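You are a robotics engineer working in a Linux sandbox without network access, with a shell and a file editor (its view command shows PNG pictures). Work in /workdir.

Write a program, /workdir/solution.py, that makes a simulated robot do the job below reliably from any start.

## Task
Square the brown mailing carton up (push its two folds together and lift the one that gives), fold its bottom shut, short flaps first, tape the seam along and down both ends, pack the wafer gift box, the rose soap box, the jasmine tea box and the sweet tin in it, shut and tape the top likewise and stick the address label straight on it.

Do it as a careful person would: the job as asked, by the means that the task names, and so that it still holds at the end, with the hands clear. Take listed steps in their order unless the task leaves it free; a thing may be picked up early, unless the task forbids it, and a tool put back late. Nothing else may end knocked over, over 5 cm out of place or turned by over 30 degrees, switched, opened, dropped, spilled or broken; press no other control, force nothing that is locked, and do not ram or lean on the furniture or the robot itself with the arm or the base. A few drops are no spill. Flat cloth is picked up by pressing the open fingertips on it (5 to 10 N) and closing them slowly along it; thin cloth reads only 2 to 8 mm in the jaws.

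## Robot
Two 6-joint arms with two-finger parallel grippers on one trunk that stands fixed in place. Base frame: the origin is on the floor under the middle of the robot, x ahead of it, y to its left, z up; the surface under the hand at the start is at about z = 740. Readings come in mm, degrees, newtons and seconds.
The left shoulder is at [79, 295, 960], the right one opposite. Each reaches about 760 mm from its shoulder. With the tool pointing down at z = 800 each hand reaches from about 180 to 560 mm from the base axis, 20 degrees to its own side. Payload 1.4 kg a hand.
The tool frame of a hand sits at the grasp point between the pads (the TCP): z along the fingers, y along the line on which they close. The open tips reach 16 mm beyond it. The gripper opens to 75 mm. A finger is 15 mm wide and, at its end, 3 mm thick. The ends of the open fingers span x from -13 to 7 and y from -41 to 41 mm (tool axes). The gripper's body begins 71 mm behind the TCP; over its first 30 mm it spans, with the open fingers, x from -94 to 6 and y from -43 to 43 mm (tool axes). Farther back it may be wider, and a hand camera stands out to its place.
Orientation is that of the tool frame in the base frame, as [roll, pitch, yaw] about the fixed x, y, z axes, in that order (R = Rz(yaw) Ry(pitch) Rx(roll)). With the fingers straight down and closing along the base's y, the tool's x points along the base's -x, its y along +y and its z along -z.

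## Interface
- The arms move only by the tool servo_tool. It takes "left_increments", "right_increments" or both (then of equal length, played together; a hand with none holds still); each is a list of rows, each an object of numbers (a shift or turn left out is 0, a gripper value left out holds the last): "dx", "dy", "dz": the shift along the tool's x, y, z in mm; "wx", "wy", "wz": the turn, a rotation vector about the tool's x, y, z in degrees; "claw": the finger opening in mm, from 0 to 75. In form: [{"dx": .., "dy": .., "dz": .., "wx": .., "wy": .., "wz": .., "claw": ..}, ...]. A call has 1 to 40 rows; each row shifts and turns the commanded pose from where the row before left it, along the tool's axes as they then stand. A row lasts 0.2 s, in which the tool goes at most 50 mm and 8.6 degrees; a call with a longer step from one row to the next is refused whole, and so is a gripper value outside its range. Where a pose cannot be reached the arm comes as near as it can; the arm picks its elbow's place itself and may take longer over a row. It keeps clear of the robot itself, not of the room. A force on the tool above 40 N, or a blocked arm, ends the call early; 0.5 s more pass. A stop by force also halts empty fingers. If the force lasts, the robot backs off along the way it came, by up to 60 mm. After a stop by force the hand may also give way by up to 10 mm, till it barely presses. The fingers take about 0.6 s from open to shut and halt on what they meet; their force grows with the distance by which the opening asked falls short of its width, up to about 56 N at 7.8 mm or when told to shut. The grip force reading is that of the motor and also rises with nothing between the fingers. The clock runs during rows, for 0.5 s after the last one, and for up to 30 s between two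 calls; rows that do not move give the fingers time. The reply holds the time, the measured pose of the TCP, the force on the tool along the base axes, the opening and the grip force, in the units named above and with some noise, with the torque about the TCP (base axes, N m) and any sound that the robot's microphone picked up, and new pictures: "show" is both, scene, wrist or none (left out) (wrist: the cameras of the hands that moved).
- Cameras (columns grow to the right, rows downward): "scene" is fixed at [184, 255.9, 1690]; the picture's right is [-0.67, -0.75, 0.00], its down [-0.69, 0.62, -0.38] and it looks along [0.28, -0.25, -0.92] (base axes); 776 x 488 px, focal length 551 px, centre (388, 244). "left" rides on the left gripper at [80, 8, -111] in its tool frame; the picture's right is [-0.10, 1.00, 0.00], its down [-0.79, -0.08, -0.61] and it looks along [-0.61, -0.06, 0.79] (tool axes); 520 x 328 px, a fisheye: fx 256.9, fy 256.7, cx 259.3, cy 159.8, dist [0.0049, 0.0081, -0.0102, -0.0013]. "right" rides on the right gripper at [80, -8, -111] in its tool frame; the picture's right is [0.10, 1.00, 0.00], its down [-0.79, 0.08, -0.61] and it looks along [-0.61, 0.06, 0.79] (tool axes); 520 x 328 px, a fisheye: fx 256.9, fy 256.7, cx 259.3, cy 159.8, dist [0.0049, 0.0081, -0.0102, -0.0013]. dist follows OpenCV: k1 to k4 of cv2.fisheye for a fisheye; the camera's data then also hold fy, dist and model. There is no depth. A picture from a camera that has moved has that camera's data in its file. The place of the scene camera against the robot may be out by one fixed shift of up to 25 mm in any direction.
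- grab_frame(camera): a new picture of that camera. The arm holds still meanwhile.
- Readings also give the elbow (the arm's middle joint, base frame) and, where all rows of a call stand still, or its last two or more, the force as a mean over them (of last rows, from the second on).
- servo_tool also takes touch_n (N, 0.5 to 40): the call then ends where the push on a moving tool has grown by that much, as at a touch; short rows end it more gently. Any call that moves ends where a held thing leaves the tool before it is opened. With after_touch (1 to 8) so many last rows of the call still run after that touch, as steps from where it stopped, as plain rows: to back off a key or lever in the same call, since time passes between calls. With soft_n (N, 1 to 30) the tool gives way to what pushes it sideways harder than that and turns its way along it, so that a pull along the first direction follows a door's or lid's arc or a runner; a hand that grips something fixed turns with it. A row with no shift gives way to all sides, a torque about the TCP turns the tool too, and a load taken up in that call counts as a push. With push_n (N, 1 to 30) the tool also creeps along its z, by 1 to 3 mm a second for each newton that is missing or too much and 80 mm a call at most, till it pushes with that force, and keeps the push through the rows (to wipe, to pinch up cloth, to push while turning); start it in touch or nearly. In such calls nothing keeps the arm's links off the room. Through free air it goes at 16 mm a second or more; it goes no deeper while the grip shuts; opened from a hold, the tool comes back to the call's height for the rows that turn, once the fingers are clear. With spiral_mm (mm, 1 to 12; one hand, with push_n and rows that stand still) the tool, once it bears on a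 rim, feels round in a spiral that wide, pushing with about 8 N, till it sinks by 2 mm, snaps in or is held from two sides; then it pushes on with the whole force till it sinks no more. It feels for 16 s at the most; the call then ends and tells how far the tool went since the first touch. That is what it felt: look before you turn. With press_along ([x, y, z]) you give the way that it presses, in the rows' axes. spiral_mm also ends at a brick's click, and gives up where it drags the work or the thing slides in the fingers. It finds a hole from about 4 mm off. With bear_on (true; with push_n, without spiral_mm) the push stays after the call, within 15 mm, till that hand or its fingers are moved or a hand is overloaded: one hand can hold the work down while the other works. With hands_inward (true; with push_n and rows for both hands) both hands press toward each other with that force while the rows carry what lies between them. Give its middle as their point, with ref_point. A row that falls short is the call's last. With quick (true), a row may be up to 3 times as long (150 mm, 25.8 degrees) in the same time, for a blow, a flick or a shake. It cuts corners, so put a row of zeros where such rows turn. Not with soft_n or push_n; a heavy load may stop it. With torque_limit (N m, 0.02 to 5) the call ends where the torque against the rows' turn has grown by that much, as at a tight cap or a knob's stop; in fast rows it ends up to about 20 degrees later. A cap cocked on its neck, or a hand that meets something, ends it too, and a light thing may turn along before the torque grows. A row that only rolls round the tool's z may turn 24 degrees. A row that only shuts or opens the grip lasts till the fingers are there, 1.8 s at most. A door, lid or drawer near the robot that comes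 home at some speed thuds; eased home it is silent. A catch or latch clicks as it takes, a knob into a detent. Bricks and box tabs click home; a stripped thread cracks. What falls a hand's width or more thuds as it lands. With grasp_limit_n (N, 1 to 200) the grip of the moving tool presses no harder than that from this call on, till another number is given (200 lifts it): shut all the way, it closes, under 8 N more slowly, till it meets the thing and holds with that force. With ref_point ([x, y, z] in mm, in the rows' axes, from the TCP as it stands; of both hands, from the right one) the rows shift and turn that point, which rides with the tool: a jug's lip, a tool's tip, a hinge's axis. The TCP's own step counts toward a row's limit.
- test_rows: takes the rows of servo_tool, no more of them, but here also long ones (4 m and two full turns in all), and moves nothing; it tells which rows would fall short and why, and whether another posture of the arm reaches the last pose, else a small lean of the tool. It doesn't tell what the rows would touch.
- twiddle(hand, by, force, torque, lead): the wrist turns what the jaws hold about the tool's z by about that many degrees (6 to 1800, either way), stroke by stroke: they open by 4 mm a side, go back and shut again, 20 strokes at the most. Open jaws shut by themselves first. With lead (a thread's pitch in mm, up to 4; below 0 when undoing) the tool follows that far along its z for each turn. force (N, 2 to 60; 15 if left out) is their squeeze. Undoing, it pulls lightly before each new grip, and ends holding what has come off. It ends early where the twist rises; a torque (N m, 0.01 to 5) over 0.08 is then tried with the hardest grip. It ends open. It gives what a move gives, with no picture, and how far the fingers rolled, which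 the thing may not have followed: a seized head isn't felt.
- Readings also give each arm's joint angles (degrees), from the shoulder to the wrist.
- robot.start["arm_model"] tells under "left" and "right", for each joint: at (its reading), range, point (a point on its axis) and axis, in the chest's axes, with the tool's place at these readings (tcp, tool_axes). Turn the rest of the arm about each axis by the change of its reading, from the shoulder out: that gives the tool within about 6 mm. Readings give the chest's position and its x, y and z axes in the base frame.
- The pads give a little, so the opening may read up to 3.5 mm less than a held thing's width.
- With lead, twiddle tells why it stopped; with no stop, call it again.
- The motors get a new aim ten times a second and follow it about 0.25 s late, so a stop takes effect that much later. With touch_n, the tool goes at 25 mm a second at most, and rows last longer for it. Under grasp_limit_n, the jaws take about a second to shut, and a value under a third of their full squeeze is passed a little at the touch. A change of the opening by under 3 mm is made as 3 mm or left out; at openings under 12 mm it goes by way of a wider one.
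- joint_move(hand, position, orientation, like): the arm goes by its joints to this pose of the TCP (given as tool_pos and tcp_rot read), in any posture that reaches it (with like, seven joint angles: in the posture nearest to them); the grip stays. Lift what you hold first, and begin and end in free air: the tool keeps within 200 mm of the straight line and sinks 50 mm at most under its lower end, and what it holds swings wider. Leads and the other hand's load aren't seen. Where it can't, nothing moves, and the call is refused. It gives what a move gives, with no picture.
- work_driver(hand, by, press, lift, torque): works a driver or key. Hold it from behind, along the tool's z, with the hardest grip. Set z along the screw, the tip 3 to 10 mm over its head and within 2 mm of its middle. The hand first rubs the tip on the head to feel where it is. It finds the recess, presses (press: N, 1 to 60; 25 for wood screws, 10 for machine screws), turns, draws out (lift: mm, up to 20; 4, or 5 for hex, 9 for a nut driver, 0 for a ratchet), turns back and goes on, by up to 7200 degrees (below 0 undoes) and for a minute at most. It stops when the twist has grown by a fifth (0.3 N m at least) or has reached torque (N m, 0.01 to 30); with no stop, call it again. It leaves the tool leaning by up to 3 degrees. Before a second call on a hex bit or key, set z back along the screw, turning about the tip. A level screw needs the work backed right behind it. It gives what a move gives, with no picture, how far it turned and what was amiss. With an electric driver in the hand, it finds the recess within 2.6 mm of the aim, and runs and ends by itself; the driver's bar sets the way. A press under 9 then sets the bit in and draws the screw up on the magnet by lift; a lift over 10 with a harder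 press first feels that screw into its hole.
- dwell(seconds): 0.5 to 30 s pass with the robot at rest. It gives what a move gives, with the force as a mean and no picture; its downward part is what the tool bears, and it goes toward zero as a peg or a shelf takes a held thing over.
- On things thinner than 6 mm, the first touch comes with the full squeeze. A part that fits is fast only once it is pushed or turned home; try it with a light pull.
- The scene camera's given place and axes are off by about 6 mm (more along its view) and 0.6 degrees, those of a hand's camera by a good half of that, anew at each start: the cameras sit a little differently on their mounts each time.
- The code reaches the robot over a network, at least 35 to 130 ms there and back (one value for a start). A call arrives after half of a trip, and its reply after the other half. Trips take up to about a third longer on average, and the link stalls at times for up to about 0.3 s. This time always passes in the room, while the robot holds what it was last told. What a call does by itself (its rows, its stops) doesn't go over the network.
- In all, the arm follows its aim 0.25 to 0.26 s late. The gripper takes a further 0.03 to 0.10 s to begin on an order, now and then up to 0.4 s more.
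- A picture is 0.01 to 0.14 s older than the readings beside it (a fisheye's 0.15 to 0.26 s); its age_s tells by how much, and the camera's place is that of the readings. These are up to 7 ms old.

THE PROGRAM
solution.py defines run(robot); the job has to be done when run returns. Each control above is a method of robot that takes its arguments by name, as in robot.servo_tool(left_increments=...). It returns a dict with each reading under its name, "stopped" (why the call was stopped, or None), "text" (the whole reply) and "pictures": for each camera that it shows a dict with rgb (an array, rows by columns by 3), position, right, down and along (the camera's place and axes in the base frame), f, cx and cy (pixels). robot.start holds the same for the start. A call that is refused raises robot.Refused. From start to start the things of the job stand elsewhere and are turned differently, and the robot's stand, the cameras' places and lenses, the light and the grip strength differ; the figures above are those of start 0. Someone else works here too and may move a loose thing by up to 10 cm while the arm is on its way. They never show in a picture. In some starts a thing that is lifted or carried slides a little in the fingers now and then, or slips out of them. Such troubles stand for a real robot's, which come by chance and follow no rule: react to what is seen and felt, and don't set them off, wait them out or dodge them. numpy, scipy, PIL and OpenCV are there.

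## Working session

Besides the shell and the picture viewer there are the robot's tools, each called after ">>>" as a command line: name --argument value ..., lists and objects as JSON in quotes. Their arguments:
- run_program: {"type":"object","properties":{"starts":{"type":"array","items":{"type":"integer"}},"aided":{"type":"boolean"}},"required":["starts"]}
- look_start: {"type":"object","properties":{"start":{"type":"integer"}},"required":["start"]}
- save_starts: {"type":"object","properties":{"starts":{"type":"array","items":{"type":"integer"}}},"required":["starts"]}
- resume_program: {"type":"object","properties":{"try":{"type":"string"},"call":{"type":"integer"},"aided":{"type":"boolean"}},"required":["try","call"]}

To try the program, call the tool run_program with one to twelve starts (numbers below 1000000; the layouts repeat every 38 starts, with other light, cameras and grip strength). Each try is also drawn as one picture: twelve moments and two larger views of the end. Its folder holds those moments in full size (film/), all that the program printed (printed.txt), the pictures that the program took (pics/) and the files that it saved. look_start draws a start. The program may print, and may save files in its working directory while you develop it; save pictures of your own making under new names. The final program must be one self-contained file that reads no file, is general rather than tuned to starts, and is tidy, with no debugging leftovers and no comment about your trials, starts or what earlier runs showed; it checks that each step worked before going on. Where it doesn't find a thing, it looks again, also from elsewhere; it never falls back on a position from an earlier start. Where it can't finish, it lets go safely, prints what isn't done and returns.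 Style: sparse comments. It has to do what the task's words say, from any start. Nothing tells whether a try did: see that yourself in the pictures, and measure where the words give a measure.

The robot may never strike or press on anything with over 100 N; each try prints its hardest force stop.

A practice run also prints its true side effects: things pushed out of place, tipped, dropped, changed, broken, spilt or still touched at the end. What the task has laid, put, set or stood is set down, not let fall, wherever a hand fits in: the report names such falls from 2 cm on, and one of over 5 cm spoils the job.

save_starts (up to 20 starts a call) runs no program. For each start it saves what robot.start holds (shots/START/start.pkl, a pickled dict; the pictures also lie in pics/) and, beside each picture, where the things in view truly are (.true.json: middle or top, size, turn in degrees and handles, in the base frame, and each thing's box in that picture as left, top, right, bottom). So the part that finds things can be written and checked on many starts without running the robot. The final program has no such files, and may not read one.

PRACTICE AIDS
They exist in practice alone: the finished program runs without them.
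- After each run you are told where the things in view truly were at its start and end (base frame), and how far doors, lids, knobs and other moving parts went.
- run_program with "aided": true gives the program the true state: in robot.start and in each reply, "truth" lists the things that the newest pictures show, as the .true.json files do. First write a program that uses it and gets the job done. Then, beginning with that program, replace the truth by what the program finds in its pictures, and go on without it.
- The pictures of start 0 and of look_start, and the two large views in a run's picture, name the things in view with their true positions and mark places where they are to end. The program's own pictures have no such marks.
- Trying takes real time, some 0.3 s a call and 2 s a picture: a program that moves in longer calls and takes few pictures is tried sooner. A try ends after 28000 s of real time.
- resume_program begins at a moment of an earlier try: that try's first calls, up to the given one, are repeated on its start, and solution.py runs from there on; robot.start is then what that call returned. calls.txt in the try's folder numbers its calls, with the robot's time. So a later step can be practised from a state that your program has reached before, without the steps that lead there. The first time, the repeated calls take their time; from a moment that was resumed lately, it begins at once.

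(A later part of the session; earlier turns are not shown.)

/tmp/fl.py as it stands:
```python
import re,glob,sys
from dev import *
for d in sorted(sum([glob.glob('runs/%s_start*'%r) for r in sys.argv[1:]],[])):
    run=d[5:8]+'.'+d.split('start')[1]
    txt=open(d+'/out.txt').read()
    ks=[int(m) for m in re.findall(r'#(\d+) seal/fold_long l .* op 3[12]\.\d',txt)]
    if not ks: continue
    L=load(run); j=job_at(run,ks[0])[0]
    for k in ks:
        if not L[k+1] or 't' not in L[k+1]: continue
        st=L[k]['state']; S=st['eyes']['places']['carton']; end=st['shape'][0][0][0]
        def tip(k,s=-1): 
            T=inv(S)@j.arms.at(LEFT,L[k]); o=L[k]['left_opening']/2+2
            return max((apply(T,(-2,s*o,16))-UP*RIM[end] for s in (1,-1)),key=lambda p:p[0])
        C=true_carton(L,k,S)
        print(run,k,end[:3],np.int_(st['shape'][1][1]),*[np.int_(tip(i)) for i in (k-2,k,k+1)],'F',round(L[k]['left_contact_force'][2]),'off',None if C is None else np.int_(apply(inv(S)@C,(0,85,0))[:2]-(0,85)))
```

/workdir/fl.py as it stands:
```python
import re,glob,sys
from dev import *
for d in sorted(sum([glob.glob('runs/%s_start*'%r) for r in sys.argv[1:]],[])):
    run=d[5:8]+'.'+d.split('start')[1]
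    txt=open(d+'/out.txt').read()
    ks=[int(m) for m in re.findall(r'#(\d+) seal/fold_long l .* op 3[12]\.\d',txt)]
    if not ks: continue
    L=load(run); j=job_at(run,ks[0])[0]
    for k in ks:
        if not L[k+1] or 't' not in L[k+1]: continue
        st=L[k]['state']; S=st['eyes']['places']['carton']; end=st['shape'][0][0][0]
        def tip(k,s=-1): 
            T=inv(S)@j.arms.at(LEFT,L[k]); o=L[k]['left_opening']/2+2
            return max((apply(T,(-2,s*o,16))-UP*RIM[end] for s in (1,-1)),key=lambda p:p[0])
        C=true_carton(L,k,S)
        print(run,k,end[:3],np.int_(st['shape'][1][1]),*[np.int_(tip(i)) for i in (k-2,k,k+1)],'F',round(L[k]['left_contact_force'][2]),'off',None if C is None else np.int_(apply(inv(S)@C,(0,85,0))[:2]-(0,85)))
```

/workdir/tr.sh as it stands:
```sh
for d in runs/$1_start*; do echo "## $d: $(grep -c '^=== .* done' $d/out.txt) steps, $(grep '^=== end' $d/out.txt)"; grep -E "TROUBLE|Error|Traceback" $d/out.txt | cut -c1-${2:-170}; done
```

>>> run_program --starts '[165,129,132,101,103,111,113,148,155,182]' --aided true

```text
start 165: the program ran to its end; ended at 1133 s after 647 calls; force stops 0; side effects: none; picture: runs/089_start165/film.png
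truly, at the start (base frame, mm): wafer gift box middle [586.0, 162.0, 757.0], turned -172.0 degrees; brown mailing carton inside top [325.0, -46.0, 818.0], turned -109.0 degrees; rose soap box middle [567.0, -90.0, 755.0], turned 81.0 degrees; jasmine tea box middle [594.0, 47.0, 759.0], turned 83.0 degrees; sweet tin middle [542.0, -308.0, 757.0], turned 81.0 degrees; address label middle [302.0, 248.0, 815.0], turned -79.0 degrees; brown mailing carton back wall middle [319.0, -203.0, 751.0], turned to 178.0 degrees (shut 90.0, open 0.0); brown mailing carton back top flap middle [403.0, -231.0, 751.0], turned to 0.0 degrees (shut 90.0, open 0.0); brown mailing carton back bottom flap middle [235.0, -174.0, 751.0], turned to 0.0 degrees (shut 90.0, open 0.0); label feeder middle [328.0, 253.0, 777.0], turned -79.0 degrees; brown mailing carton front top flap middle [451.0, -89.0, 742.0], turned to 0.0 degrees (shut 90.0, open 0.0); brown mailing carton left wall middle [377.0, -32.0, 748.0], turned to 2.0 degrees (shut 90.0, open 0.0); brown mailing carton left top flap middle [457.0, -59.0, 748.0], turned to 0.0 degrees (shut 90.0, open 0.0); brown mailing carton front bottom flap middle [283.0, -32.0, 742.0], turned to 0.0 degrees (shut 90.0, open 0.0); brown mailing carton left bottom flap middle [296.0, -5.0, 748.0], turned to 0.0 degrees (shut 90.0, open 0.0); red tape gun middle [385.0, -443.0, 769.0], turned 11.0 degrees
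truly, at the end (base frame, mm): brown mailing carton middle [344.0, -83.0, 792.0], turned 117.0 degrees; address label middle [390.0, -54.0, 845.0], turned -152.0 degrees; red tape gun middle [378.0, -454.0, 769.0], turned 11.0 degrees; label feeder middle [328.0, 253.0, 777.0], turned -79.0 degrees; brown mailing carton left top flap middle [442.0, -109.0, 839.0], turned to 90.0 degrees (shut 90.0, open 0.0); brown mailing carton left wall middle [459.0, -143.0, 792.0], turned to 88.8 degrees (shut 90.0, open 0.0); brown mailing carton front top flap middle [378.0, -66.0, 843.0], turned to 90.3 degrees (shut 90.0, open 0.0); brown mailing carton right wall middle [364.0, 48.0, 792.0], turned to 88.8 degrees (shut 90.0, open 0.0); yellow t-shirt middle [598.0, 632.0, 762.0], its own corners (two of the hem, then the upper outer ends) [[547.0, 611.0, 743.0], [603.0, 638.0, 742.0], [628.0, 569.0, 741.0], [560.0, 749.0, 741.0]], the middle of its top edge [645.0, 665.0, 742.0], 22% lying open; brown mailing carton back top flap middle [446.0, -29.0, 843.0], turned to 90.2 degrees (shut 90.0, open 0.0); brown mailing carton right top flap middle [382.0, 14.0, 839.0], turned to 90.0 degrees (shut 90.0, open 0.0)
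truly, parts that move: brown mailing carton back wall turns from 90 (shut) to 0 (open) degrees: 178 at the start, 45 to 178 on the way, 91.2 at the end; brown mailing carton back top flap turns from 90 (shut) to 0 (open) degrees: 0 at the start, -16.9 to 90.3 on the way, 90.2 at the end; brown mailing carton back bottom flap turns from 90 (shut) to 0 (open) degrees: 0 at the start, -17.9 to 90.3 on the way, 90 at the end; brown mailing carton front top flap turns from 90 (shut) to 0 (open) degrees: 0 at the start, 0 to 90.3 on the way, 90.3 at the end; brown mailing carton left wall turns from 90 (shut) to 0 (open) degrees: 2 at the start, 2 to 135 on the way, 88.8 at the end; brown mailing carton left top flap turns from 90 (shut) to 0 (open) degrees: 0 at the start, -0.6 to 134.3 on the way, 90 at the end; brown mailing carton front bottom flap turns from 90 (shut) to 0 (open) degrees: 0 at the start, -0.1 to 90.3 on the way, 90 at the end; brown mailing carton left bottom flap turns from 90 (shut) to 0 (open) degrees: 0 at the start, -0.1 to 144 on the way, 89.8 at the end

start 129: the program ran to its end; ended at 1208 s after 746 calls; force stops 0; side effects: none; picture: runs/089_start129/film.png
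truly, at the start (base frame, mm): wafer gift box middle [673.0, 319.0, 757.0], turned -169.0 degrees; brown mailing carton inside top [458.0, 135.0, 818.0], turned -88.0 degrees; rose soap box middle [696.0, 52.0, 755.0], turned 82.0 degrees; jasmine tea box middle [728.0, 166.0, 759.0], turned -26.0 degrees; sweet tin middle [636.0, -153.0, 757.0], turned 18.0 degrees; address label middle [394.0, 349.0, 815.0], turned -59.0 degrees; label feeder middle [416.0, 363.0, 777.0], turned -59.0 degrees; red tape gun middle [636.0, -282.0, 769.0], turned 6.0 degrees; brown mailing carton right bottom flap middle [424.0, -46.0, 744.0], turned to -0.0 degrees (shut 90.0, open 0.0)
truly, at the end (base frame, mm): brown mailing carton middle [378.0, -87.0, 792.0], turned 117.0 degrees; address label middle [425.0, -62.0, 845.0], turned -152.0 degrees; label feeder middle [416.0, 363.0, 777.0], turned -59.0 degrees; brown mailing carton left top flap middle [477.0, -113.0, 839.0], turned to 90.0 degrees (shut 90.0, open 0.0); brown mailing carton left wall middle [495.0, -147.0, 792.0], turned to 88.9 degrees (shut 90.0, open 0.0); brown mailing carton front top flap middle [412.0, -70.0, 843.0], turned to 90.3 degrees (shut 90.0, open 0.0); red tape gun middle [623.0, -284.0, 769.0], turned 6.0 degrees; brown mailing carton right wall middle [398.0, 44.0, 792.0], turned to 88.9 degrees (shut 90.0, open 0.0); brown mailing carton right top flap middle [416.0, 10.0, 839.0], turned to 90.0 degrees (shut 90.0, open 0.0); brown mailing carton back top flap middle [480.0, -33.0, 843.0], turned to 90.2 degrees (shut 90.0, open 0.0)
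truly, parts that move: brown mailing carton right bottom flap turns from 90 (shut) to 0 (open) degrees: -0 at the start, -0 to 145.6 on the way, 89.7 at the end; brown mailing carton left bottom flap turns from 90 (shut) to 0 (open) degrees: 0 at the start, 0 to 144.3 on the way, 89.9 at the end; brown mailing carton front bottom flap turns from 90 (shut) to 0 (open) degrees: 0 at the start, -0.3 to 90.3 on the way, 90 at the end; brown mailing carton back bottom flap turns from 90 (shut) to 0 (open) degrees: 0 at the start, -18.6 to 90.3 on the way, 90 at the end; brown mailing carton left wall turns from 90 (shut) to 0 (open) degrees: 2 at the start, 2 to 135 on the way, 88.9 at the end; brown mailing carton back wall turns from 90 (shut) to 0 (open) degrees: 178 at the start, 45 to 178 on the way, 91.1 at the end; brown mailing carton left top flap turns from 90 (shut) to 0 (open) degrees: 0 at the start, 0 to 134.3 on the way, 90 at the end; brown mailing carton front top flap turns from 90 (shut) to 0 (open) degrees: 0 at the start, 0 to 90.3 on the way, 90.3 at the end

start 132: the program ran to its end; ended at 1128 s after 679 calls; force stops 0; side effects: none; picture: runs/089_start132/film.png
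truly, at the start (base frame, mm): brown mailing carton middle [451.0, -43.0, 742.0], turned -88.0 degrees; wafer gift box middle [659.0, 250.0, 757.0], turned -124.0 degrees; brown mailing carton inside top [407.0, -44.0, 818.0], turned -88.0 degrees; rose soap box middle [683.0, -125.0, 755.0], turned 46.0 degrees; jasmine tea box middle [709.0, 78.0, 759.0], turned -91.0 degrees; sweet tin middle [655.0, -288.0, 757.0], turned 108.0 degrees; address label middle [442.0, 243.0, 815.0], turned -100.0 degrees; brown mailing carton back bottom flap middle [367.0, -196.0, 751.0], turned to 0.0 degrees (shut 90.0, open 0.0); brown mailing carton front bottom flap middle [362.0, -46.0, 742.0], turned to 0.0 degrees (shut 90.0, open 0.0); brown mailing carton left bottom flap middle [365.0, -16.0, 748.0], turned to 0.0 degrees (shut 90.0, open 0.0); brown mailing carton back wall middle [455.0, -193.0, 751.0], turned to 178.0 degrees (shut 90.0, open 0.0); brown mailing carton left wall middle [450.0, -13.0, 748.0], turned to 2.0 degrees (shut 90.0, open 0.0); brown mailing carton back top flap middle [544.0, -190.0, 751.0], turned to 0.0 degrees (shut 90.0, open 0.0); brown mailing carton front top flap middle [540.0, -41.0, 742.0], turned to 0.0 degrees (shut 90.0, open 0.0); brown mailing carton left top flap middle [535.0, -11.0, 748.0], turned to 0.0 degrees (shut 90.0, open 0.0); label feeder middle [468.0, 239.0, 777.0], turned -100.0 degrees
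truly, at the end (base frame, mm): brown mailing carton middle [375.0, -95.0, 792.0], turned 115.0 degrees; address label middle [428.0, -69.0, 845.0], turned -153.0 degrees; label feeder middle [468.0, 239.0, 777.0], turned -100.0 degrees; red tape gun middle [532.0, -477.0, 769.0], turned 1.0 degrees; brown mailing carton left top flap middle [473.0, -124.0, 839.0], turned to 90.0 degrees (shut 90.0, open 0.0); brown mailing carton left wall middle [490.0, -158.0, 792.0], turned to 88.9 degrees (shut 90.0, open 0.0); brown mailing carton front top flap middle [410.0, -79.0, 843.0], turned to 90.3 degrees (shut 90.0, open 0.0); brown mailing carton right wall middle [399.0, 35.0, 792.0], turned to 88.9 degrees (shut 90.0, open 0.0); brown mailing carton back top flap middle [478.0, -44.0, 843.0], turned to 90.2 degrees (shut 90.0, open 0.0)
truly, parts that move: brown mailing carton back bottom flap turns from 90 (shut) to 0 (open) degrees: 0 at the start, -18.9 to 90.3 on the way, 90 at the end; brown mailing carton front bottom flap turns from 90 (shut) to 0 (open) degrees: 0 at the start, -0.7 to 90.3 on the way, 90 at the end; brown mailing carton left bottom flap turns from 90 (shut) to 0 (open) degrees: 0 at the start, -0.5 to 143.4 on the way, 89.7 at the end; brown mailing carton back wall turns from 90 (shut) to 0 (open) degrees: 178 at the start, 45 to 178 on the way, 91.1 at the end; brown mailing carton left wall turns from 90 (shut) to 0 (open) degrees: 2 at the start, 2 to 135 on the way, 88.9 at the end; brown mailing carton back top flap turns from 90 (shut) to 0 (open) degrees: 0 at the start, -15.9 to 90.3 on the way, 90.2 at the end; brown mailing carton front top flap turns from 90 (shut) to 0 (open) degrees: 0 at the start, -0.4 to 90.3 on the way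, 90.3 at the end; brown mailing carton left top flap turns from 90 (shut) to 0 (open) degrees: 0 at the start, -0.9 to 134.3 on the way, 90 at the end

start 101: the program ran to its end; ended at 1128 s after 670 calls; force stops 0; side effects: none; picture: runs/089_start101/film.png
truly, at the start (base frame, mm): brown mailing carton middle [431.0, -120.0, 742.0], turned -123.0 degrees; wafer gift box middle [598.0, 23.0, 757.0], turned -15.0 degrees; brown mailing carton inside top [394.0, -95.0, 818.0], turned -123.0 degrees; rose soap box middle [592.0, -191.0, 755.0], turned 45.0 degrees; jasmine tea box middle [683.0, -58.0, 759.0], turned 56.0 degrees; sweet tin middle [504.0, -378.0, 757.0], turned -121.0 degrees; address label middle [432.0, 147.0, 815.0], turned -87.0 degrees; brown mailing carton back wall middle [349.0, -245.0, 751.0], turned to 178.0 degrees (shut 90.0, open 0.0); brown mailing carton back bottom flap middle [275.0, -197.0, 751.0], turned to 0.0 degrees (shut 90.0, open 0.0); brown mailing carton right bottom flap middle [262.0, -224.0, 744.0], turned to -0.0 degrees (shut 90.0, open 0.0); brown mailing carton back top flap middle [424.0, -294.0, 751.0], turned to 0.0 degrees (shut 90.0, open 0.0); brown mailing carton front bottom flap middle [357.0, -71.0, 742.0], turned to 0.0 degrees (shut 90.0, open 0.0); brown mailing carton left wall middle [447.0, -94.0, 748.0], turned to 2.0 degrees (shut 90.0, open 0.0); brown mailing carton left bottom flap middle [376.0, -48.0, 748.0], turned to 0.0 degrees (shut 90.0, open 0.0); brown mailing carton front top flap middle [506.0, -168.0, 742.0], turned to 0.0 degrees (shut 90.0, open 0.0); brown mailing carton left top flap middle [519.0, -141.0, 748.0], turned to 0.0 degrees (shut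 90.0, open 0.0)
truly, at the end (base frame, mm): brown mailing carton middle [343.0, -125.0, 792.0], turned 117.0 degrees; address label middle [381.0, -105.0, 845.0], turned -155.0 degrees; red tape gun middle [270.0, -520.0, 769.0], turned -17.0 degrees; brown mailing carton left top flap middle [441.0, -151.0, 839.0], turned to 90.0 degrees (shut 90.0, open 0.0); brown mailing carton left wall middle [459.0, -185.0, 792.0], turned to 89.0 degrees (shut 90.0, open 0.0); brown mailing carton front top flap middle [377.0, -108.0, 843.0], turned to 90.3 degrees (shut 90.0, open 0.0); label feeder middle [458.0, 149.0, 777.0], turned -87.0 degrees; brown mailing carton back top flap middle [445.0, -71.0, 843.0], turned to 90.2 degrees (shut 90.0, open 0.0); brown mailing carton right top flap middle [380.0, -28.0, 839.0], turned to 90.0 degrees (shut 90.0, open 0.0); carton leaflet middle [713.0, -353.0, 873.0], turned -120.0 degrees; brown mailing carton back wall middle [479.0, -54.0, 792.0], turned to 91.0 degrees (shut 90.0, open 0.0)
truly, parts that move: brown mailing carton back wall turns from 90 (shut) to 0 (open) degrees: 178 at the start, 45 to 178 on the way, 91 at the end; brown mailing carton back bottom flap turns from 90 (shut) to 0 (open) degrees: 0 at the start, -19.4 to 90.3 on the way, 90 at the end; brown mailing carton right bottom flap turns from 90 (shut) to 0 (open) degrees: -0 at the start, -0 to 146 on the way, 89.7 at the end; brown mailing carton back top flap turns from 90 (shut) to 0 (open) degrees: 0 at the start, -18.5 to 90.3 on the way, 90.2 at the end; brown mailing carton front bottom flap turns from 90 (shut) to 0 (open) degrees: 0 at the start, 0 to 90.3 on the way, 90 at the end; brown mailing carton left wall turns from 90 (shut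) to 0 (open) degrees: 2 at the start, 2 to 135 on the way, 89 at the end; brown mailing carton left bottom flap turns from 90 (shut) to 0 (open) degrees: 0 at the start, -0.1 to 143.4 on the way, 89.8 at the end; brown mailing carton front top flap turns from 90 (shut) to 0 (open) degrees: 0 at the start, 0 to 90.3 on the way, 90.3 at the end

start 103: the program ran to its end; ended at 1111 s after 640 calls; force stops 0; side effects: none; picture: runs/089_start103/film.png
truly, at the start (base frame, mm): wafer gift box middle [608.0, 229.0, 757.0], turned 62.0 degrees; brown mailing carton inside top [349.0, -114.0, 818.0], turned -87.0 degrees; rose soap box middle [608.0, -177.0, 755.0], turned 175.0 degrees; jasmine tea box middle [591.0, -55.0, 759.0], turned -50.0 degrees; sweet tin middle [630.0, -274.0, 757.0], turned 178.0 degrees; address label middle [343.0, 267.0, 815.0], turned -98.0 degrees; brown mailing carton back bottom flap middle [312.0, -266.0, 751.0], turned to 0.0 degrees (shut 90.0, open 0.0); brown mailing carton back wall middle [401.0, -262.0, 751.0], turned to 178.0 degrees (shut 90.0, open 0.0); brown mailing carton right wall middle [402.0, -292.0, 744.0], turned to 2.0 degrees (shut 90.0, open 0.0); brown mailing carton front bottom flap middle [305.0, -117.0, 742.0], turned to 0.0 degrees (shut 90.0, open 0.0); brown mailing carton left bottom flap middle [307.0, -86.0, 748.0], turned to 0.0 degrees (shut 90.0, open 0.0); brown mailing carton left wall middle [392.0, -82.0, 748.0], turned to 2.0 degrees (shut 90.0, open 0.0); brown mailing carton back top flap middle [489.0, -258.0, 751.0], turned to 0.0 degrees (shut 90.0, open 0.0); brown mailing carton front top flap middle [482.0, -108.0, 742.0], turned to 0.0 degrees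 (shut 90.0, open 0.0); brown mailing carton left top flap middle [477.0, -78.0, 748.0], turned to 0.0 degrees (shut 90.0, open 0.0); label feeder middle [368.0, 263.0, 777.0], turned -98.0 degrees
truly, at the end (base frame, mm): brown mailing carton middle [341.0, -91.0, 792.0], turned 115.0 degrees; address label middle [391.0, -67.0, 845.0], turned -154.0 degrees; label feeder middle [368.0, 263.0, 777.0], turned -98.0 degrees; red tape gun middle [438.0, -462.0, 769.0], turned 6.0 degrees; brown mailing carton left top flap middle [438.0, -120.0, 839.0], turned to 90.0 degrees (shut 90.0, open 0.0); brown mailing carton left wall middle [455.0, -155.0, 792.0], turned to 88.9 degrees (shut 90.0, open 0.0); brown mailing carton front top flap middle [375.0, -75.0, 843.0], turned to 90.3 degrees (shut 90.0, open 0.0); yellow t-shirt middle [580.0, 628.0, 762.0], its own corners (two of the hem, then the upper outer ends) [[530.0, 605.0, 743.0], [584.0, 634.0, 742.0], [613.0, 566.0, 741.0], [537.0, 743.0, 741.0]], the middle of its top edge [626.0, 663.0, 742.0], 22% lying open; brown mailing carton right wall middle [365.0, 39.0, 792.0], turned to 88.9 degrees (shut 90.0, open 0.0); brown mailing carton back top flap middle [444.0, -40.0, 843.0], turned to 90.2 degrees (shut 90.0, open 0.0); brown mailing carton right top flap middle [381.0, 5.0, 839.0], turned to 90.0 degrees (shut 90.0, open 0.0)
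truly, parts that move: brown mailing carton back bottom flap turns from 90 (shut) to 0 (open) degrees: 0 at the start, -19 to 90.3 on the way, 90 at the end; brown mailing carton back wall turns from 90 (shut) to 0 (open) degrees: 178 at the start, 45 to 178 on the way, 91.1 at the end; brown mailing carton right wall turns from 90 (shut) to 0 (open) degrees: 2 at the start, 2 to 135 on the way, 88.9 at the end; brown mailing carton front bottom flap turns from 90 (shut) to 0 (open) degrees: 0 at the start, -1 to 90.3 on the way, 90 at the end; brown mailing carton left bottom flap turns from 90 (shut) to 0 (open) degrees: 0 at the start, -0.2 to 144.5 on the way, 89.9 at the end; brown mailing carton left wall turns from 90 (shut) to 0 (open) degrees: 2 at the start, 2 to 135 on the way, 88.9 at the end; brown mailing carton back top flap turns from 90 (shut) to 0 (open) degrees: 0 at the start, -18.5 to 90.3 on the way, 90.2 at the end; brown mailing carton front top flap turns from 90 (shut) to 0 (open) degrees: 0 at the start, 0 to 90.3 on the way, 90.3 at the end

start 111: the program ran to its end; ended at 1477 s after 906 calls; force stops 0; side effects: none; picture: runs/089_start111/film.png
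truly, at the start (base frame, mm): brown mailing carton middle [428.0, -4.0, 742.0], turned -94.0 degrees; wafer gift box middle [528.0, 251.0, 757.0], turned 78.0 degrees; brown mailing carton inside top [383.0, 0.0, 818.0], turned -94.0 degrees; rose soap box middle [658.0, -63.0, 755.0], turned 145.0 degrees; jasmine tea box middle [656.0, 37.0, 759.0], turned -59.0 degrees; sweet tin middle [623.0, -199.0, 757.0], turned 97.0 degrees; address label middle [377.0, 256.0, 815.0], turned -94.0 degrees; brown mailing carton back bottom flap middle [328.0, -146.0, 751.0], turned to 0.0 degrees (shut 90.0, open 0.0); brown mailing carton back wall middle [416.0, -153.0, 751.0], turned to 178.0 degrees (shut 90.0, open 0.0); brown mailing carton back top flap middle [505.0, -160.0, 751.0], turned to 0.0 degrees (shut 90.0, open 0.0); brown mailing carton front bottom flap middle [339.0, 3.0, 742.0], turned to 0.0 degrees (shut 90.0, open 0.0); brown mailing carton left bottom flap middle [345.0, 33.0, 748.0], turned to 0.0 degrees (shut 90.0, open 0.0); brown mailing carton left wall middle [430.0, 27.0, 748.0], turned to 2.0 degrees (shut 90.0, open 0.0); brown mailing carton front top flap middle [516.0, -10.0, 742.0], turned to 0.0 degrees (shut 90.0, open 0.0); red tape gun middle [411.0, -414.0, 769.0], turned 6.0 degrees; brown mailing carton left top flap middle [515.0, 20.0, 748.0], turned to 0.0 degrees (shut 90.0, open 0.0)
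truly, at the end (base frame, mm): brown mailing carton middle [340.0, -87.0, 792.0], turned 116.0 degrees; address label middle [395.0, -58.0, 845.0], turned -152.0 degrees; red tape gun middle [407.0, -427.0, 769.0], turned 6.0 degrees; label feeder middle [403.0, 254.0, 777.0], turned -94.0 degrees; brown mailing carton left wall middle [456.0, -148.0, 792.0], turned to 89.2 degrees (shut 90.0, open 0.0); brown mailing carton left top flap middle [439.0, -114.0, 839.0], turned to 90.0 degrees (shut 90.0, open 0.0); brown mailing carton front top flap middle [375.0, -70.0, 843.0], turned to 90.3 degrees (shut 90.0, open 0.0); brown mailing carton right wall middle [362.0, 44.0, 792.0], turned to 89.2 degrees (shut 90.0, open 0.0); brown mailing carton back top flap middle [443.0, -34.0, 843.0], turned to 90.2 degrees (shut 90.0, open 0.0); brown mailing carton right top flap middle [379.0, 10.0, 839.0], turned to 90.0 degrees (shut 90.0, open 0.0)
truly, parts that move: brown mailing carton back bottom flap turns from 90 (shut) to 0 (open) degrees: 0 at the start, -19.1 to 90.3 on the way, 90.1 at the end; brown mailing carton back wall turns from 90 (shut) to 0 (open) degrees: 178 at the start, 45 to 178 on the way, 90.8 at the end; brown mailing carton back top flap turns from 90 (shut) to 0 (open) degrees: 0 at the start, -16.2 to 90.3 on the way, 90.2 at the end; brown mailing carton front bottom flap turns from 90 (shut) to 0 (open) degrees: 0 at the start, 0 to 90.3 on the way, 90 at the end; brown mailing carton left bottom flap turns from 90 (shut) to 0 (open) degrees: 0 at the start, -0.3 to 144.2 on the way, 89.7 at the end; brown mailing carton left wall turns from 90 (shut) to 0 (open) degrees: 2 at the start, 2 to 135 on the way, 89.2 at the end; brown mailing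 carton front top flap turns from 90 (shut) to 0 (open) degrees: 0 at the start, 0 to 90.3 on the way, 90.3 at the end; brown mailing carton left top flap turns from 90 (shut) to 0 (open) degrees: 0 at the start, -0.6 to 134.4 on the way, 90 at the end

start 113: the program ran to its end; ended at 1144 s after 634 calls; force stops 0; side effects: none; picture: runs/089_start113/film.png
truly, at the start (base frame, mm): wafer gift box middle [563.0, 56.0, 757.0], turned -9.0 degrees; brown mailing carton inside top [303.0, 30.0, 818.0], turned -82.0 degrees; rose soap box middle [596.0, -41.0, 755.0], turned -91.0 degrees; jasmine tea box middle [523.0, 253.0, 759.0], turned 118.0 degrees; sweet tin middle [610.0, -156.0, 757.0], turned 28.0 degrees; address label middle [242.0, 279.0, 815.0], turned -82.0 degrees; brown mailing carton back bottom flap middle [280.0, -125.0, 751.0], turned to 0.0 degrees (shut 90.0, open 0.0); brown mailing carton back wall middle [368.0, -113.0, 751.0], turned to 178.0 degrees (shut 90.0, open 0.0); brown mailing carton back top flap middle [456.0, -100.0, 751.0], turned to 0.0 degrees (shut 90.0, open 0.0); label feeder middle [268.0, 282.0, 777.0], turned -82.0 degrees; brown mailing carton front bottom flap middle [259.0, 24.0, 742.0], turned to 0.0 degrees (shut 90.0, open 0.0); brown mailing carton left bottom flap middle [259.0, 54.0, 748.0], turned to 0.0 degrees (shut 90.0, open 0.0); brown mailing carton left wall middle [343.0, 66.0, 748.0], turned to 2.0 degrees (shut 90.0, open 0.0); brown mailing carton front top flap middle [435.0, 48.0, 742.0], turned to 0.0 degrees (shut 90.0, open 0.0); brown mailing carton left top flap middle [427.0, 78.0, 748.0], turned to 0.0 degrees (shut 90.0, open 0.0); red tape gun middle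 [418.0, -369.0, 769.0], turned 18.0 degrees
truly, at the end (base frame, mm): brown mailing carton middle [343.0, -99.0, 792.0], turned 117.0 degrees; address label middle [393.0, -69.0, 845.0], turned -150.0 degrees; label feeder middle [268.0, 282.0, 777.0], turned -82.0 degrees; red tape gun middle [415.0, -357.0, 769.0], turned 17.0 degrees; brown mailing carton left top flap middle [442.0, -125.0, 839.0], turned to 90.0 degrees (shut 90.0, open 0.0); brown mailing carton left wall middle [460.0, -158.0, 792.0], turned to 89.1 degrees (shut 90.0, open 0.0); brown mailing carton front top flap middle [377.0, -82.0, 843.0], turned to 90.3 degrees (shut 90.0, open 0.0); yellow t-shirt middle [433.0, 729.0, 762.0], its own corners (two of the hem, then the upper outer ends) [[386.0, 700.0, 743.0], [436.0, 736.0, 742.0], [474.0, 673.0, 741.0], [373.0, 837.0, 741.0]], the middle of its top edge [473.0, 771.0, 742.0], 22% lying open; brown mailing carton back top flap middle [445.0, -45.0, 843.0], turned to 90.2 degrees (shut 90.0, open 0.0); brown mailing carton right wall middle [363.0, 32.0, 792.0], turned to 89.1 degrees (shut 90.0, open 0.0); brown mailing carton right top flap middle [381.0, -2.0, 839.0], turned to 90.0 degrees (shut 90.0, open 0.0)
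truly, parts that move: brown mailing carton back bottom flap turns from 90 (shut) to 0 (open) degrees: 0 at the start, -19.8 to 90.3 on the way, 90.1 at the end; brown mailing carton back wall turns from 90 (shut) to 0 (open) degrees: 178 at the start, 45 to 178 on the way, 90.9 at the end; brown mailing carton back top flap turns from 90 (shut) to 0 (open) degrees: 0 at the start, -17.8 to 90.3 on the way, 90.2 at the end; brown mailing carton front bottom flap turns from 90 (shut) to 0 (open) degrees: 0 at the start, 0 to 90.4 on the way, 90 at the end; brown mailing carton left bottom flap turns from 90 (shut) to 0 (open) degrees: 0 at the start, -0.3 to 143.9 on the way, 89.9 at the end; brown mailing carton left wall turns from 90 (shut) to 0 (open) degrees: 2 at the start, 2 to 135 on the way, 89.1 at the end; brown mailing carton front top flap turns from 90 (shut) to 0 (open) degrees: 0 at the start, -0.1 to 90.3 on the way, 90.3 at the end; brown mailing carton left top flap turns from 90 (shut) to 0 (open) degrees: 0 at the start, -0.8 to 134.3 on the way, 90 at the end

start 148: the program ran to its end; ended at 1174 s after 699 calls; force stops 0; side effects: none; picture: runs/089_start148/film.png
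truly, at the start (base frame, mm): brown mailing carton middle [349.0, 60.0, 742.0], turned -90.0 degrees; wafer gift box middle [521.0, 312.0, 757.0], turned -89.0 degrees; brown mailing carton inside top [304.0, 60.0, 818.0], turned -90.0 degrees; rose soap box middle [611.0, -18.0, 755.0], turned -41.0 degrees; jasmine tea box middle [679.0, 271.0, 759.0], turned 24.0 degrees; sweet tin middle [568.0, -201.0, 757.0], turned -70.0 degrees; address label middle [277.0, 275.0, 815.0], turned -67.0 degrees; brown mailing carton back wall middle [348.0, -90.0, 751.0], turned to 178.0 degrees (shut 90.0, open 0.0); brown mailing carton back bottom flap middle [259.0, -90.0, 751.0], turned to 0.0 degrees (shut 90.0, open 0.0); brown mailing carton back top flap middle [437.0, -90.0, 751.0], turned to 0.0 degrees (shut 90.0, open 0.0); label feeder middle [301.0, 285.0, 777.0], turned -67.0 degrees; brown mailing carton front bottom flap middle [260.0, 60.0, 742.0], turned to 0.0 degrees (shut 90.0, open 0.0); brown mailing carton left wall middle [349.0, 90.0, 748.0], turned to 2.0 degrees (shut 90.0, open 0.0); brown mailing carton left bottom flap middle [264.0, 90.0, 748.0], turned to 0.0 degrees (shut 90.0, open 0.0); brown mailing carton front top flap middle [438.0, 60.0, 742.0], turned to 0.0 degrees (shut 90.0, open 0.0); brown mailing carton left top flap middle [434.0, 90.0, 748.0], turned to 0.0 degrees (shut 90.0, open 0.0)
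truly, at the end (base frame, mm): brown mailing carton middle [344.0, -89.0, 792.0], turned 117.0 degrees; address label middle [396.0, -61.0, 845.0], turned -148.0 degrees; label feeder middle [301.0, 285.0, 777.0], turned -67.0 degrees; red tape gun middle [514.0, -354.0, 769.0], turned -12.0 degrees; brown mailing carton left top flap middle [442.0, -114.0, 839.0], turned to 90.0 degrees (shut 90.0, open 0.0); brown mailing carton left wall middle [460.0, -148.0, 792.0], turned to 88.9 degrees (shut 90.0, open 0.0); brown mailing carton front top flap middle [378.0, -71.0, 843.0], turned to 90.3 degrees (shut 90.0, open 0.0); brown mailing carton right wall middle [363.0, 43.0, 792.0], turned to 88.9 degrees (shut 90.0, open 0.0); brown mailing carton back top flap middle [446.0, -34.0, 843.0], turned to 90.2 degrees (shut 90.0, open 0.0); brown mailing carton right top flap middle [381.0, 9.0, 839.0], turned to 90.0 degrees (shut 90.0, open 0.0)
truly, parts that move: brown mailing carton back wall turns from 90 (shut) to 0 (open) degrees: 178 at the start, 45 to 178 on the way, 91.1 at the end; brown mailing carton back bottom flap turns from 90 (shut) to 0 (open) degrees: 0 at the start, -18.3 to 90.3 on the way, 90.1 at the end; brown mailing carton back top flap turns from 90 (shut) to 0 (open) degrees: 0 at the start, -18.4 to 90.3 on the way, 90.2 at the end; brown mailing carton front bottom flap turns from 90 (shut) to 0 (open) degrees: 0 at the start, 0 to 90.3 on the way, 90.1 at the end; brown mailing carton left wall turns from 90 (shut) to 0 (open) degrees: 2 at the start, 2 to 135 on the way, 88.9 at the end; brown mailing carton left bottom flap turns from 90 (shut) to 0 (open) degrees: 0 at the start, -0.3 to 144.5 on the way, 89.7 at the end; brown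 mailing carton front top flap turns from 90 (shut) to 0 (open) degrees: 0 at the start, 0 to 90.3 on the way, 90.3 at the end; brown mailing carton left top flap turns from 90 (shut) to 0 (open) degrees: 0 at the start, -0.6 to 134.3 on the way, 90 at the end

start 155: the program ran to its end; ended at 471 s after 259 calls; force stops 0; side effects: none; picture: runs/089_start155/film.png
truly, at the start (base frame, mm): brown mailing carton middle [300.0, -162.0, 742.0], turned -137.0 degrees; wafer gift box middle [483.0, 93.0, 757.0], turned -33.0 degrees; brown mailing carton inside top [270.0, -129.0, 818.0], turned -137.0 degrees; rose soap box middle [651.0, -125.0, 755.0], turned -125.0 degrees; jasmine tea box middle [475.0, -54.0, 759.0], turned 59.0 degrees; sweet tin middle [542.0, -131.0, 757.0], turned 173.0 degrees; address label middle [289.0, 137.0, 815.0], turned -119.0 degrees; brown mailing carton back top flap middle [250.0, -329.0, 751.0], turned to 0.0 degrees (shut 90.0, open 0.0); brown mailing carton front top flap middle [360.0, -227.0, 742.0], turned to 0.0 degrees (shut 90.0, open 0.0); brown mailing carton left top flap middle [380.0, -204.0, 748.0], turned to 0.0 degrees (shut 90.0, open 0.0); brown mailing carton back wall middle [190.0, -263.0, 751.0], turned to 178.0 degrees (shut 90.0, open 0.0); brown mailing carton left wall middle [322.0, -141.0, 748.0], turned to 2.0 degrees (shut 90.0, open 0.0); brown mailing carton back bottom flap middle [129.0, -198.0, 751.0], turned to 0.0 degrees (shut 90.0, open 0.0); brown mailing carton front bottom flap middle [240.0, -96.0, 742.0], turned to 0.0 degrees (shut 90.0, open 0.0); brown mailing carton left bottom flap middle [265.0, -79.0, 748.0], turned to 0.0 degrees (shut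 90.0, open 0.0); carton leaflet middle [569.0, -411.0, 873.0], turned -116.0 degrees
truly, at the end (base frame, mm): brown mailing carton middle [307.0, -146.0, 866.0], turned -71.0 degrees; wafer gift box middle [478.0, 176.0, 757.0], turned -31.0 degrees; brown mailing carton inside top [379.0, -121.0, 911.0], turned -71.0 degrees; rose soap box middle [651.0, -125.0, 755.0], turned -125.0 degrees; jasmine tea box middle [341.0, -488.0, 759.0], turned 57.0 degrees; sweet tin middle [238.0, -453.0, 757.0], turned 174.0 degrees; address label middle [289.0, 137.0, 815.0], turned -119.0 degrees; red tape gun middle [71.0, -527.0, 769.0], turned -21.0 degrees; brown mailing carton right wall middle [415.0, -223.0, 866.0], turned to 88.9 degrees (shut 90.0, open 0.0); brown mailing carton front bottom flap middle [307.0, -146.0, 955.0], turned to 0.5 degrees (shut 90.0, open 0.0); brown mailing carton right bottom flap middle [403.0, -187.0, 915.0], turned to 87.6 degrees (shut 90.0, open 0.0); carton leaflet middle [569.0, -411.0, 873.0], turned -116.0 degrees; brown mailing carton right top flap middle [415.0, -223.0, 782.0], turned to -0.0 degrees (shut 90.0, open 0.0); brown mailing carton front top flap middle [307.0, -146.0, 778.0], turned to 0.7 degrees (shut 90.0, open 0.0)
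truly, parts that move: brown mailing carton back top flap turns from 90 (shut) to 0 (open) degrees: 0 at the start, 0 to 1 on the way, 0.9 at the end; brown mailing carton front top flap turns from 90 (shut) to 0 (open) degrees: 0 at the start, 0 to 2.5 on the way, 0.7 at the end; brown mailing carton left top flap turns from 90 (shut) to 0 (open) degrees: 0 at the start, 0 to 4.4 on the way, 1.2 at the end; brown mailing carton back wall turns from 90 (shut) to 0 (open) degrees: 178 at the start, 45 to 178 on the way, 91.1 at the end; brown mailing carton left wall turns from 90 (shut) to 0 (open) degrees: 2 at the start, 2 to 135 on the way, 88.9 at the end; brown mailing carton back bottom flap turns from 90 (shut) to 0 (open) degrees: 0 at the start, -17.7 to 0 on the way, -2.3 at the end; brown mailing carton front bottom flap turns from 90 (shut) to 0 (open) degrees: 0 at the start, 0 to 0.5 on the way, 0.5 at the end; brown mailing carton left bottom flap turns from 90 (shut) to 0 (open) degrees: 0 at the start, -0.1 to 144.2 on the way, 85.2 at the end

start 182: the program ran to its end; ended at 1125 s after 627 calls; force stops 0; side effects: none; picture: runs/089_start182/film.png
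truly, at the start (base frame, mm): brown mailing carton middle [407.0, -104.0, 742.0], turned -133.0 degrees; wafer gift box middle [546.0, 292.0, 757.0], turned 41.0 degrees; brown mailing carton inside top [374.0, -74.0, 818.0], turned -133.0 degrees; rose soap box middle [596.0, -92.0, 755.0], turned -92.0 degrees; jasmine tea box middle [591.0, 151.0, 759.0], turned 49.0 degrees; sweet tin middle [556.0, -269.0, 757.0], turned 33.0 degrees; address label middle [335.0, 217.0, 815.0], turned -83.0 degrees; red tape gun middle [420.0, -415.0, 769.0], turned 5.0 degrees; brown mailing carton right top flap middle [347.0, -294.0, 744.0], turned to -0.0 degrees (shut 90.0, open 0.0); brown mailing carton back top flap middle [370.0, -274.0, 751.0], turned to 0.0 degrees (shut 90.0, open 0.0); brown mailing carton right wall middle [284.0, -236.0, 744.0], turned to 2.0 degrees (shut 90.0, open 0.0); label feeder middle [361.0, 220.0, 777.0], turned -83.0 degrees; brown mailing carton back wall middle [305.0, -214.0, 751.0], turned to 178.0 degrees (shut 90.0, open 0.0); brown mailing carton right bottom flap middle [222.0, -178.0, 744.0], turned to -0.0 degrees (shut 90.0, open 0.0); brown mailing carton back bottom flap middle [240.0, -153.0, 751.0], turned to 0.0 degrees (shut 90.0, open 0.0); brown mailing carton front top flap middle [472.0, -164.0, 742.0], turned to 0.0 degrees (shut 90.0, open 0.0)
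truly, at the end (base frame, mm): brown mailing carton middle [342.0, -85.0, 792.0], turned 118.0 degrees; address label middle [391.0, -59.0, 845.0], turned -150.0 degrees; red tape gun middle [412.0, -420.0, 769.0], turned 3.0 degrees; label feeder middle [361.0, 220.0, 777.0], turned -83.0 degrees; brown mailing carton left top flap middle [441.0, -109.0, 839.0], turned to 90.0 degrees (shut 90.0, open 0.0); brown mailing carton left wall middle [459.0, -143.0, 792.0], turned to 89.0 degrees (shut 90.0, open 0.0); brown mailing carton front top flap middle [376.0, -67.0, 843.0], turned to 90.3 degrees (shut 90.0, open 0.0); brown mailing carton right wall middle [360.0, 46.0, 792.0], turned to 89.0 degrees (shut 90.0, open 0.0); brown mailing carton right top flap middle [378.0, 13.0, 839.0], turned to 90.0 degrees (shut 90.0, open 0.0); brown mailing carton back top flap middle [443.0, -29.0, 843.0], turned to 90.2 degrees (shut 90.0, open 0.0)
truly, parts that move: brown mailing carton right top flap turns from 90 (shut) to 0 (open) degrees: -0 at the start, -0.6 to 137.3 on the way, 90 at the end; brown mailing carton back top flap turns from 90 (shut) to 0 (open) degrees: 0 at the start, -18.1 to 90.3 on the way, 90.2 at the end; brown mailing carton right wall turns from 90 (shut) to 0 (open) degrees: 2 at the start, 2 to 135 on the way, 89 at the end; brown mailing carton back wall turns from 90 (shut) to 0 (open) degrees: 178 at the start, 45 to 178 on the way, 91 at the end; brown mailing carton right bottom flap turns from 90 (shut) to 0 (open) degrees: -0 at the start, -0.4 to 146.5 on the way, 89.7 at the end; brown mailing carton back bottom flap turns from 90 (shut) to 0 (open) degrees: 0 at the start, -19.8 to 90.3 on the way, 90 at the end; brown mailing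 carton front top flap turns from 90 (shut) to 0 (open) degrees: 0 at the start, 0 to 90.3 on the way, 90.3 at the end; brown mailing carton front bottom flap turns from 90 (shut) to 0 (open) degrees: 0 at the start, -0.4 to 90.3 on the way, 90 at the end
```

```bash
cd /workdir && export OMP_NUM_THREADS=1; sh tr.sh 089; python3 - 089 < fl.py | cut -c1-70
```

```text
## runs/089_start101: 16 steps, === end at call 670
=== TROUBLE in change_sides: the carton is not where it was [turn/carry/confirm] at call 336 (no readings)
## runs/089_start103: 16 steps, === end at call 640
## runs/089_start111: 16 steps, === end at call 906
=== TROUBLE in seal: the gun slipped out of the fingers [tape/travel] at call 208
=== TROUBLE in seal: the gun slipped out of the fingers [tape/travel] at call 226
=== TROUBLE in seal: the gun cannot be brought to its place [bring] at call 398 (no readings)
## runs/089_start113: 16 steps, === end at call 634
## runs/089_start129: 16 steps, === end at call 746
=== TROUBLE in pack: stopped in row 1 (left hand): the held thing left the tool; the commanded pose is now the measured one [bring/pick/grip] at call 331
## runs/089_start132: 16 steps, === end at call 679
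## runs/089_start148: 16 steps, === end at call 699
## runs/089_start155: 4 steps, === end at call 259 (no readings)
=== TROUBLE in survey: the gun is not to be seen [look] at call 24 (no readings)
=== TROUBLE in stand_up: the carton is not where it was [confirm] at call 143 (no readings)
=== TROUBLE in seal: the carton is not where it was [fold_short/confirm] at call 167 (no readings)
=== TROUBLE in seal: no room or reach to move the gun [bring] at call 204 (no readings)
=== TROUBLE in seal: no room or reach to move the gun [bring] at call 221 (no readings)
=== TROUBLE in seal: no room or reach to move the gun [bring] at call 240 (no readings)
=== TROUBLE in seal: no room or reach to move the gun [bring] at call 259 (no readings)
## runs/089_start165: 16 steps, === end at call 647
=== TROUBLE in pack: the rose soap box slipped out of the fingers [travel] at call 293
## runs/089_start182: 16 steps, === end at call 627
089.101 116 bot -2 [27 87 30] [25 82 26] [17 76  4] F 6 off [-6  3]
089.101 490 top 2 [28 84 31] [26 84 22] [15 77  4] F 3 off [-13   1]
089.103 124 bot -2 [25 87 31] [25 85 23] [16 78  3] F 4 off [-4 -1]
089.103 457 top 1 [25 87 32] [25 86 21] [14 78  3] F 3 off [-21  -8]
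089.111 123 bot -2 [26 86 28] [23 85 22] [14 76  3] F 4 off [-8  1]
089.111 721 top 1 [26 84 28] [23 85 21] [13 78  3] F 4 off [-1 -1]
089.113 119 bot -3 [26 86 29] [24 84 24] [15 78  3] F 6 off [-7  3]
089.113 459 top 0 [26 87 30] [24 88 23] [17 84  3] F 3 off [-6  1]
089.129 148 bot -2 [26 85 31] [25 80 25] [17 77  2] F 5 off [1 4]
089.129 557 top 0 [26 84 30] [24 82 21] [13 75  2] F 4 off [0 3]
089.148 139 bot -1 [28 87 30] [24 84 23] [16 75  3] F 4 off [-6  3]
089.148 515 top 2 [28 84 31] [25 84 21] [15 75  3] F 2 off [-17   0]
089.165 124 bot -2 [27 85 29] [25 84 21] [13 77  2] F 4 off [-1  7]
089.165 467 top 0 [26 85 27] [24 86 20] [13 77  1] F 4 off [0 5]
089.182 120 bot -2 [24 84 30] [23 81 26] [16 78  2] F 5 off [-3  4]
089.182 445 top 1 [27 84 29] [25 84 20] [16 79  2] F 4 off [-17   3]
```

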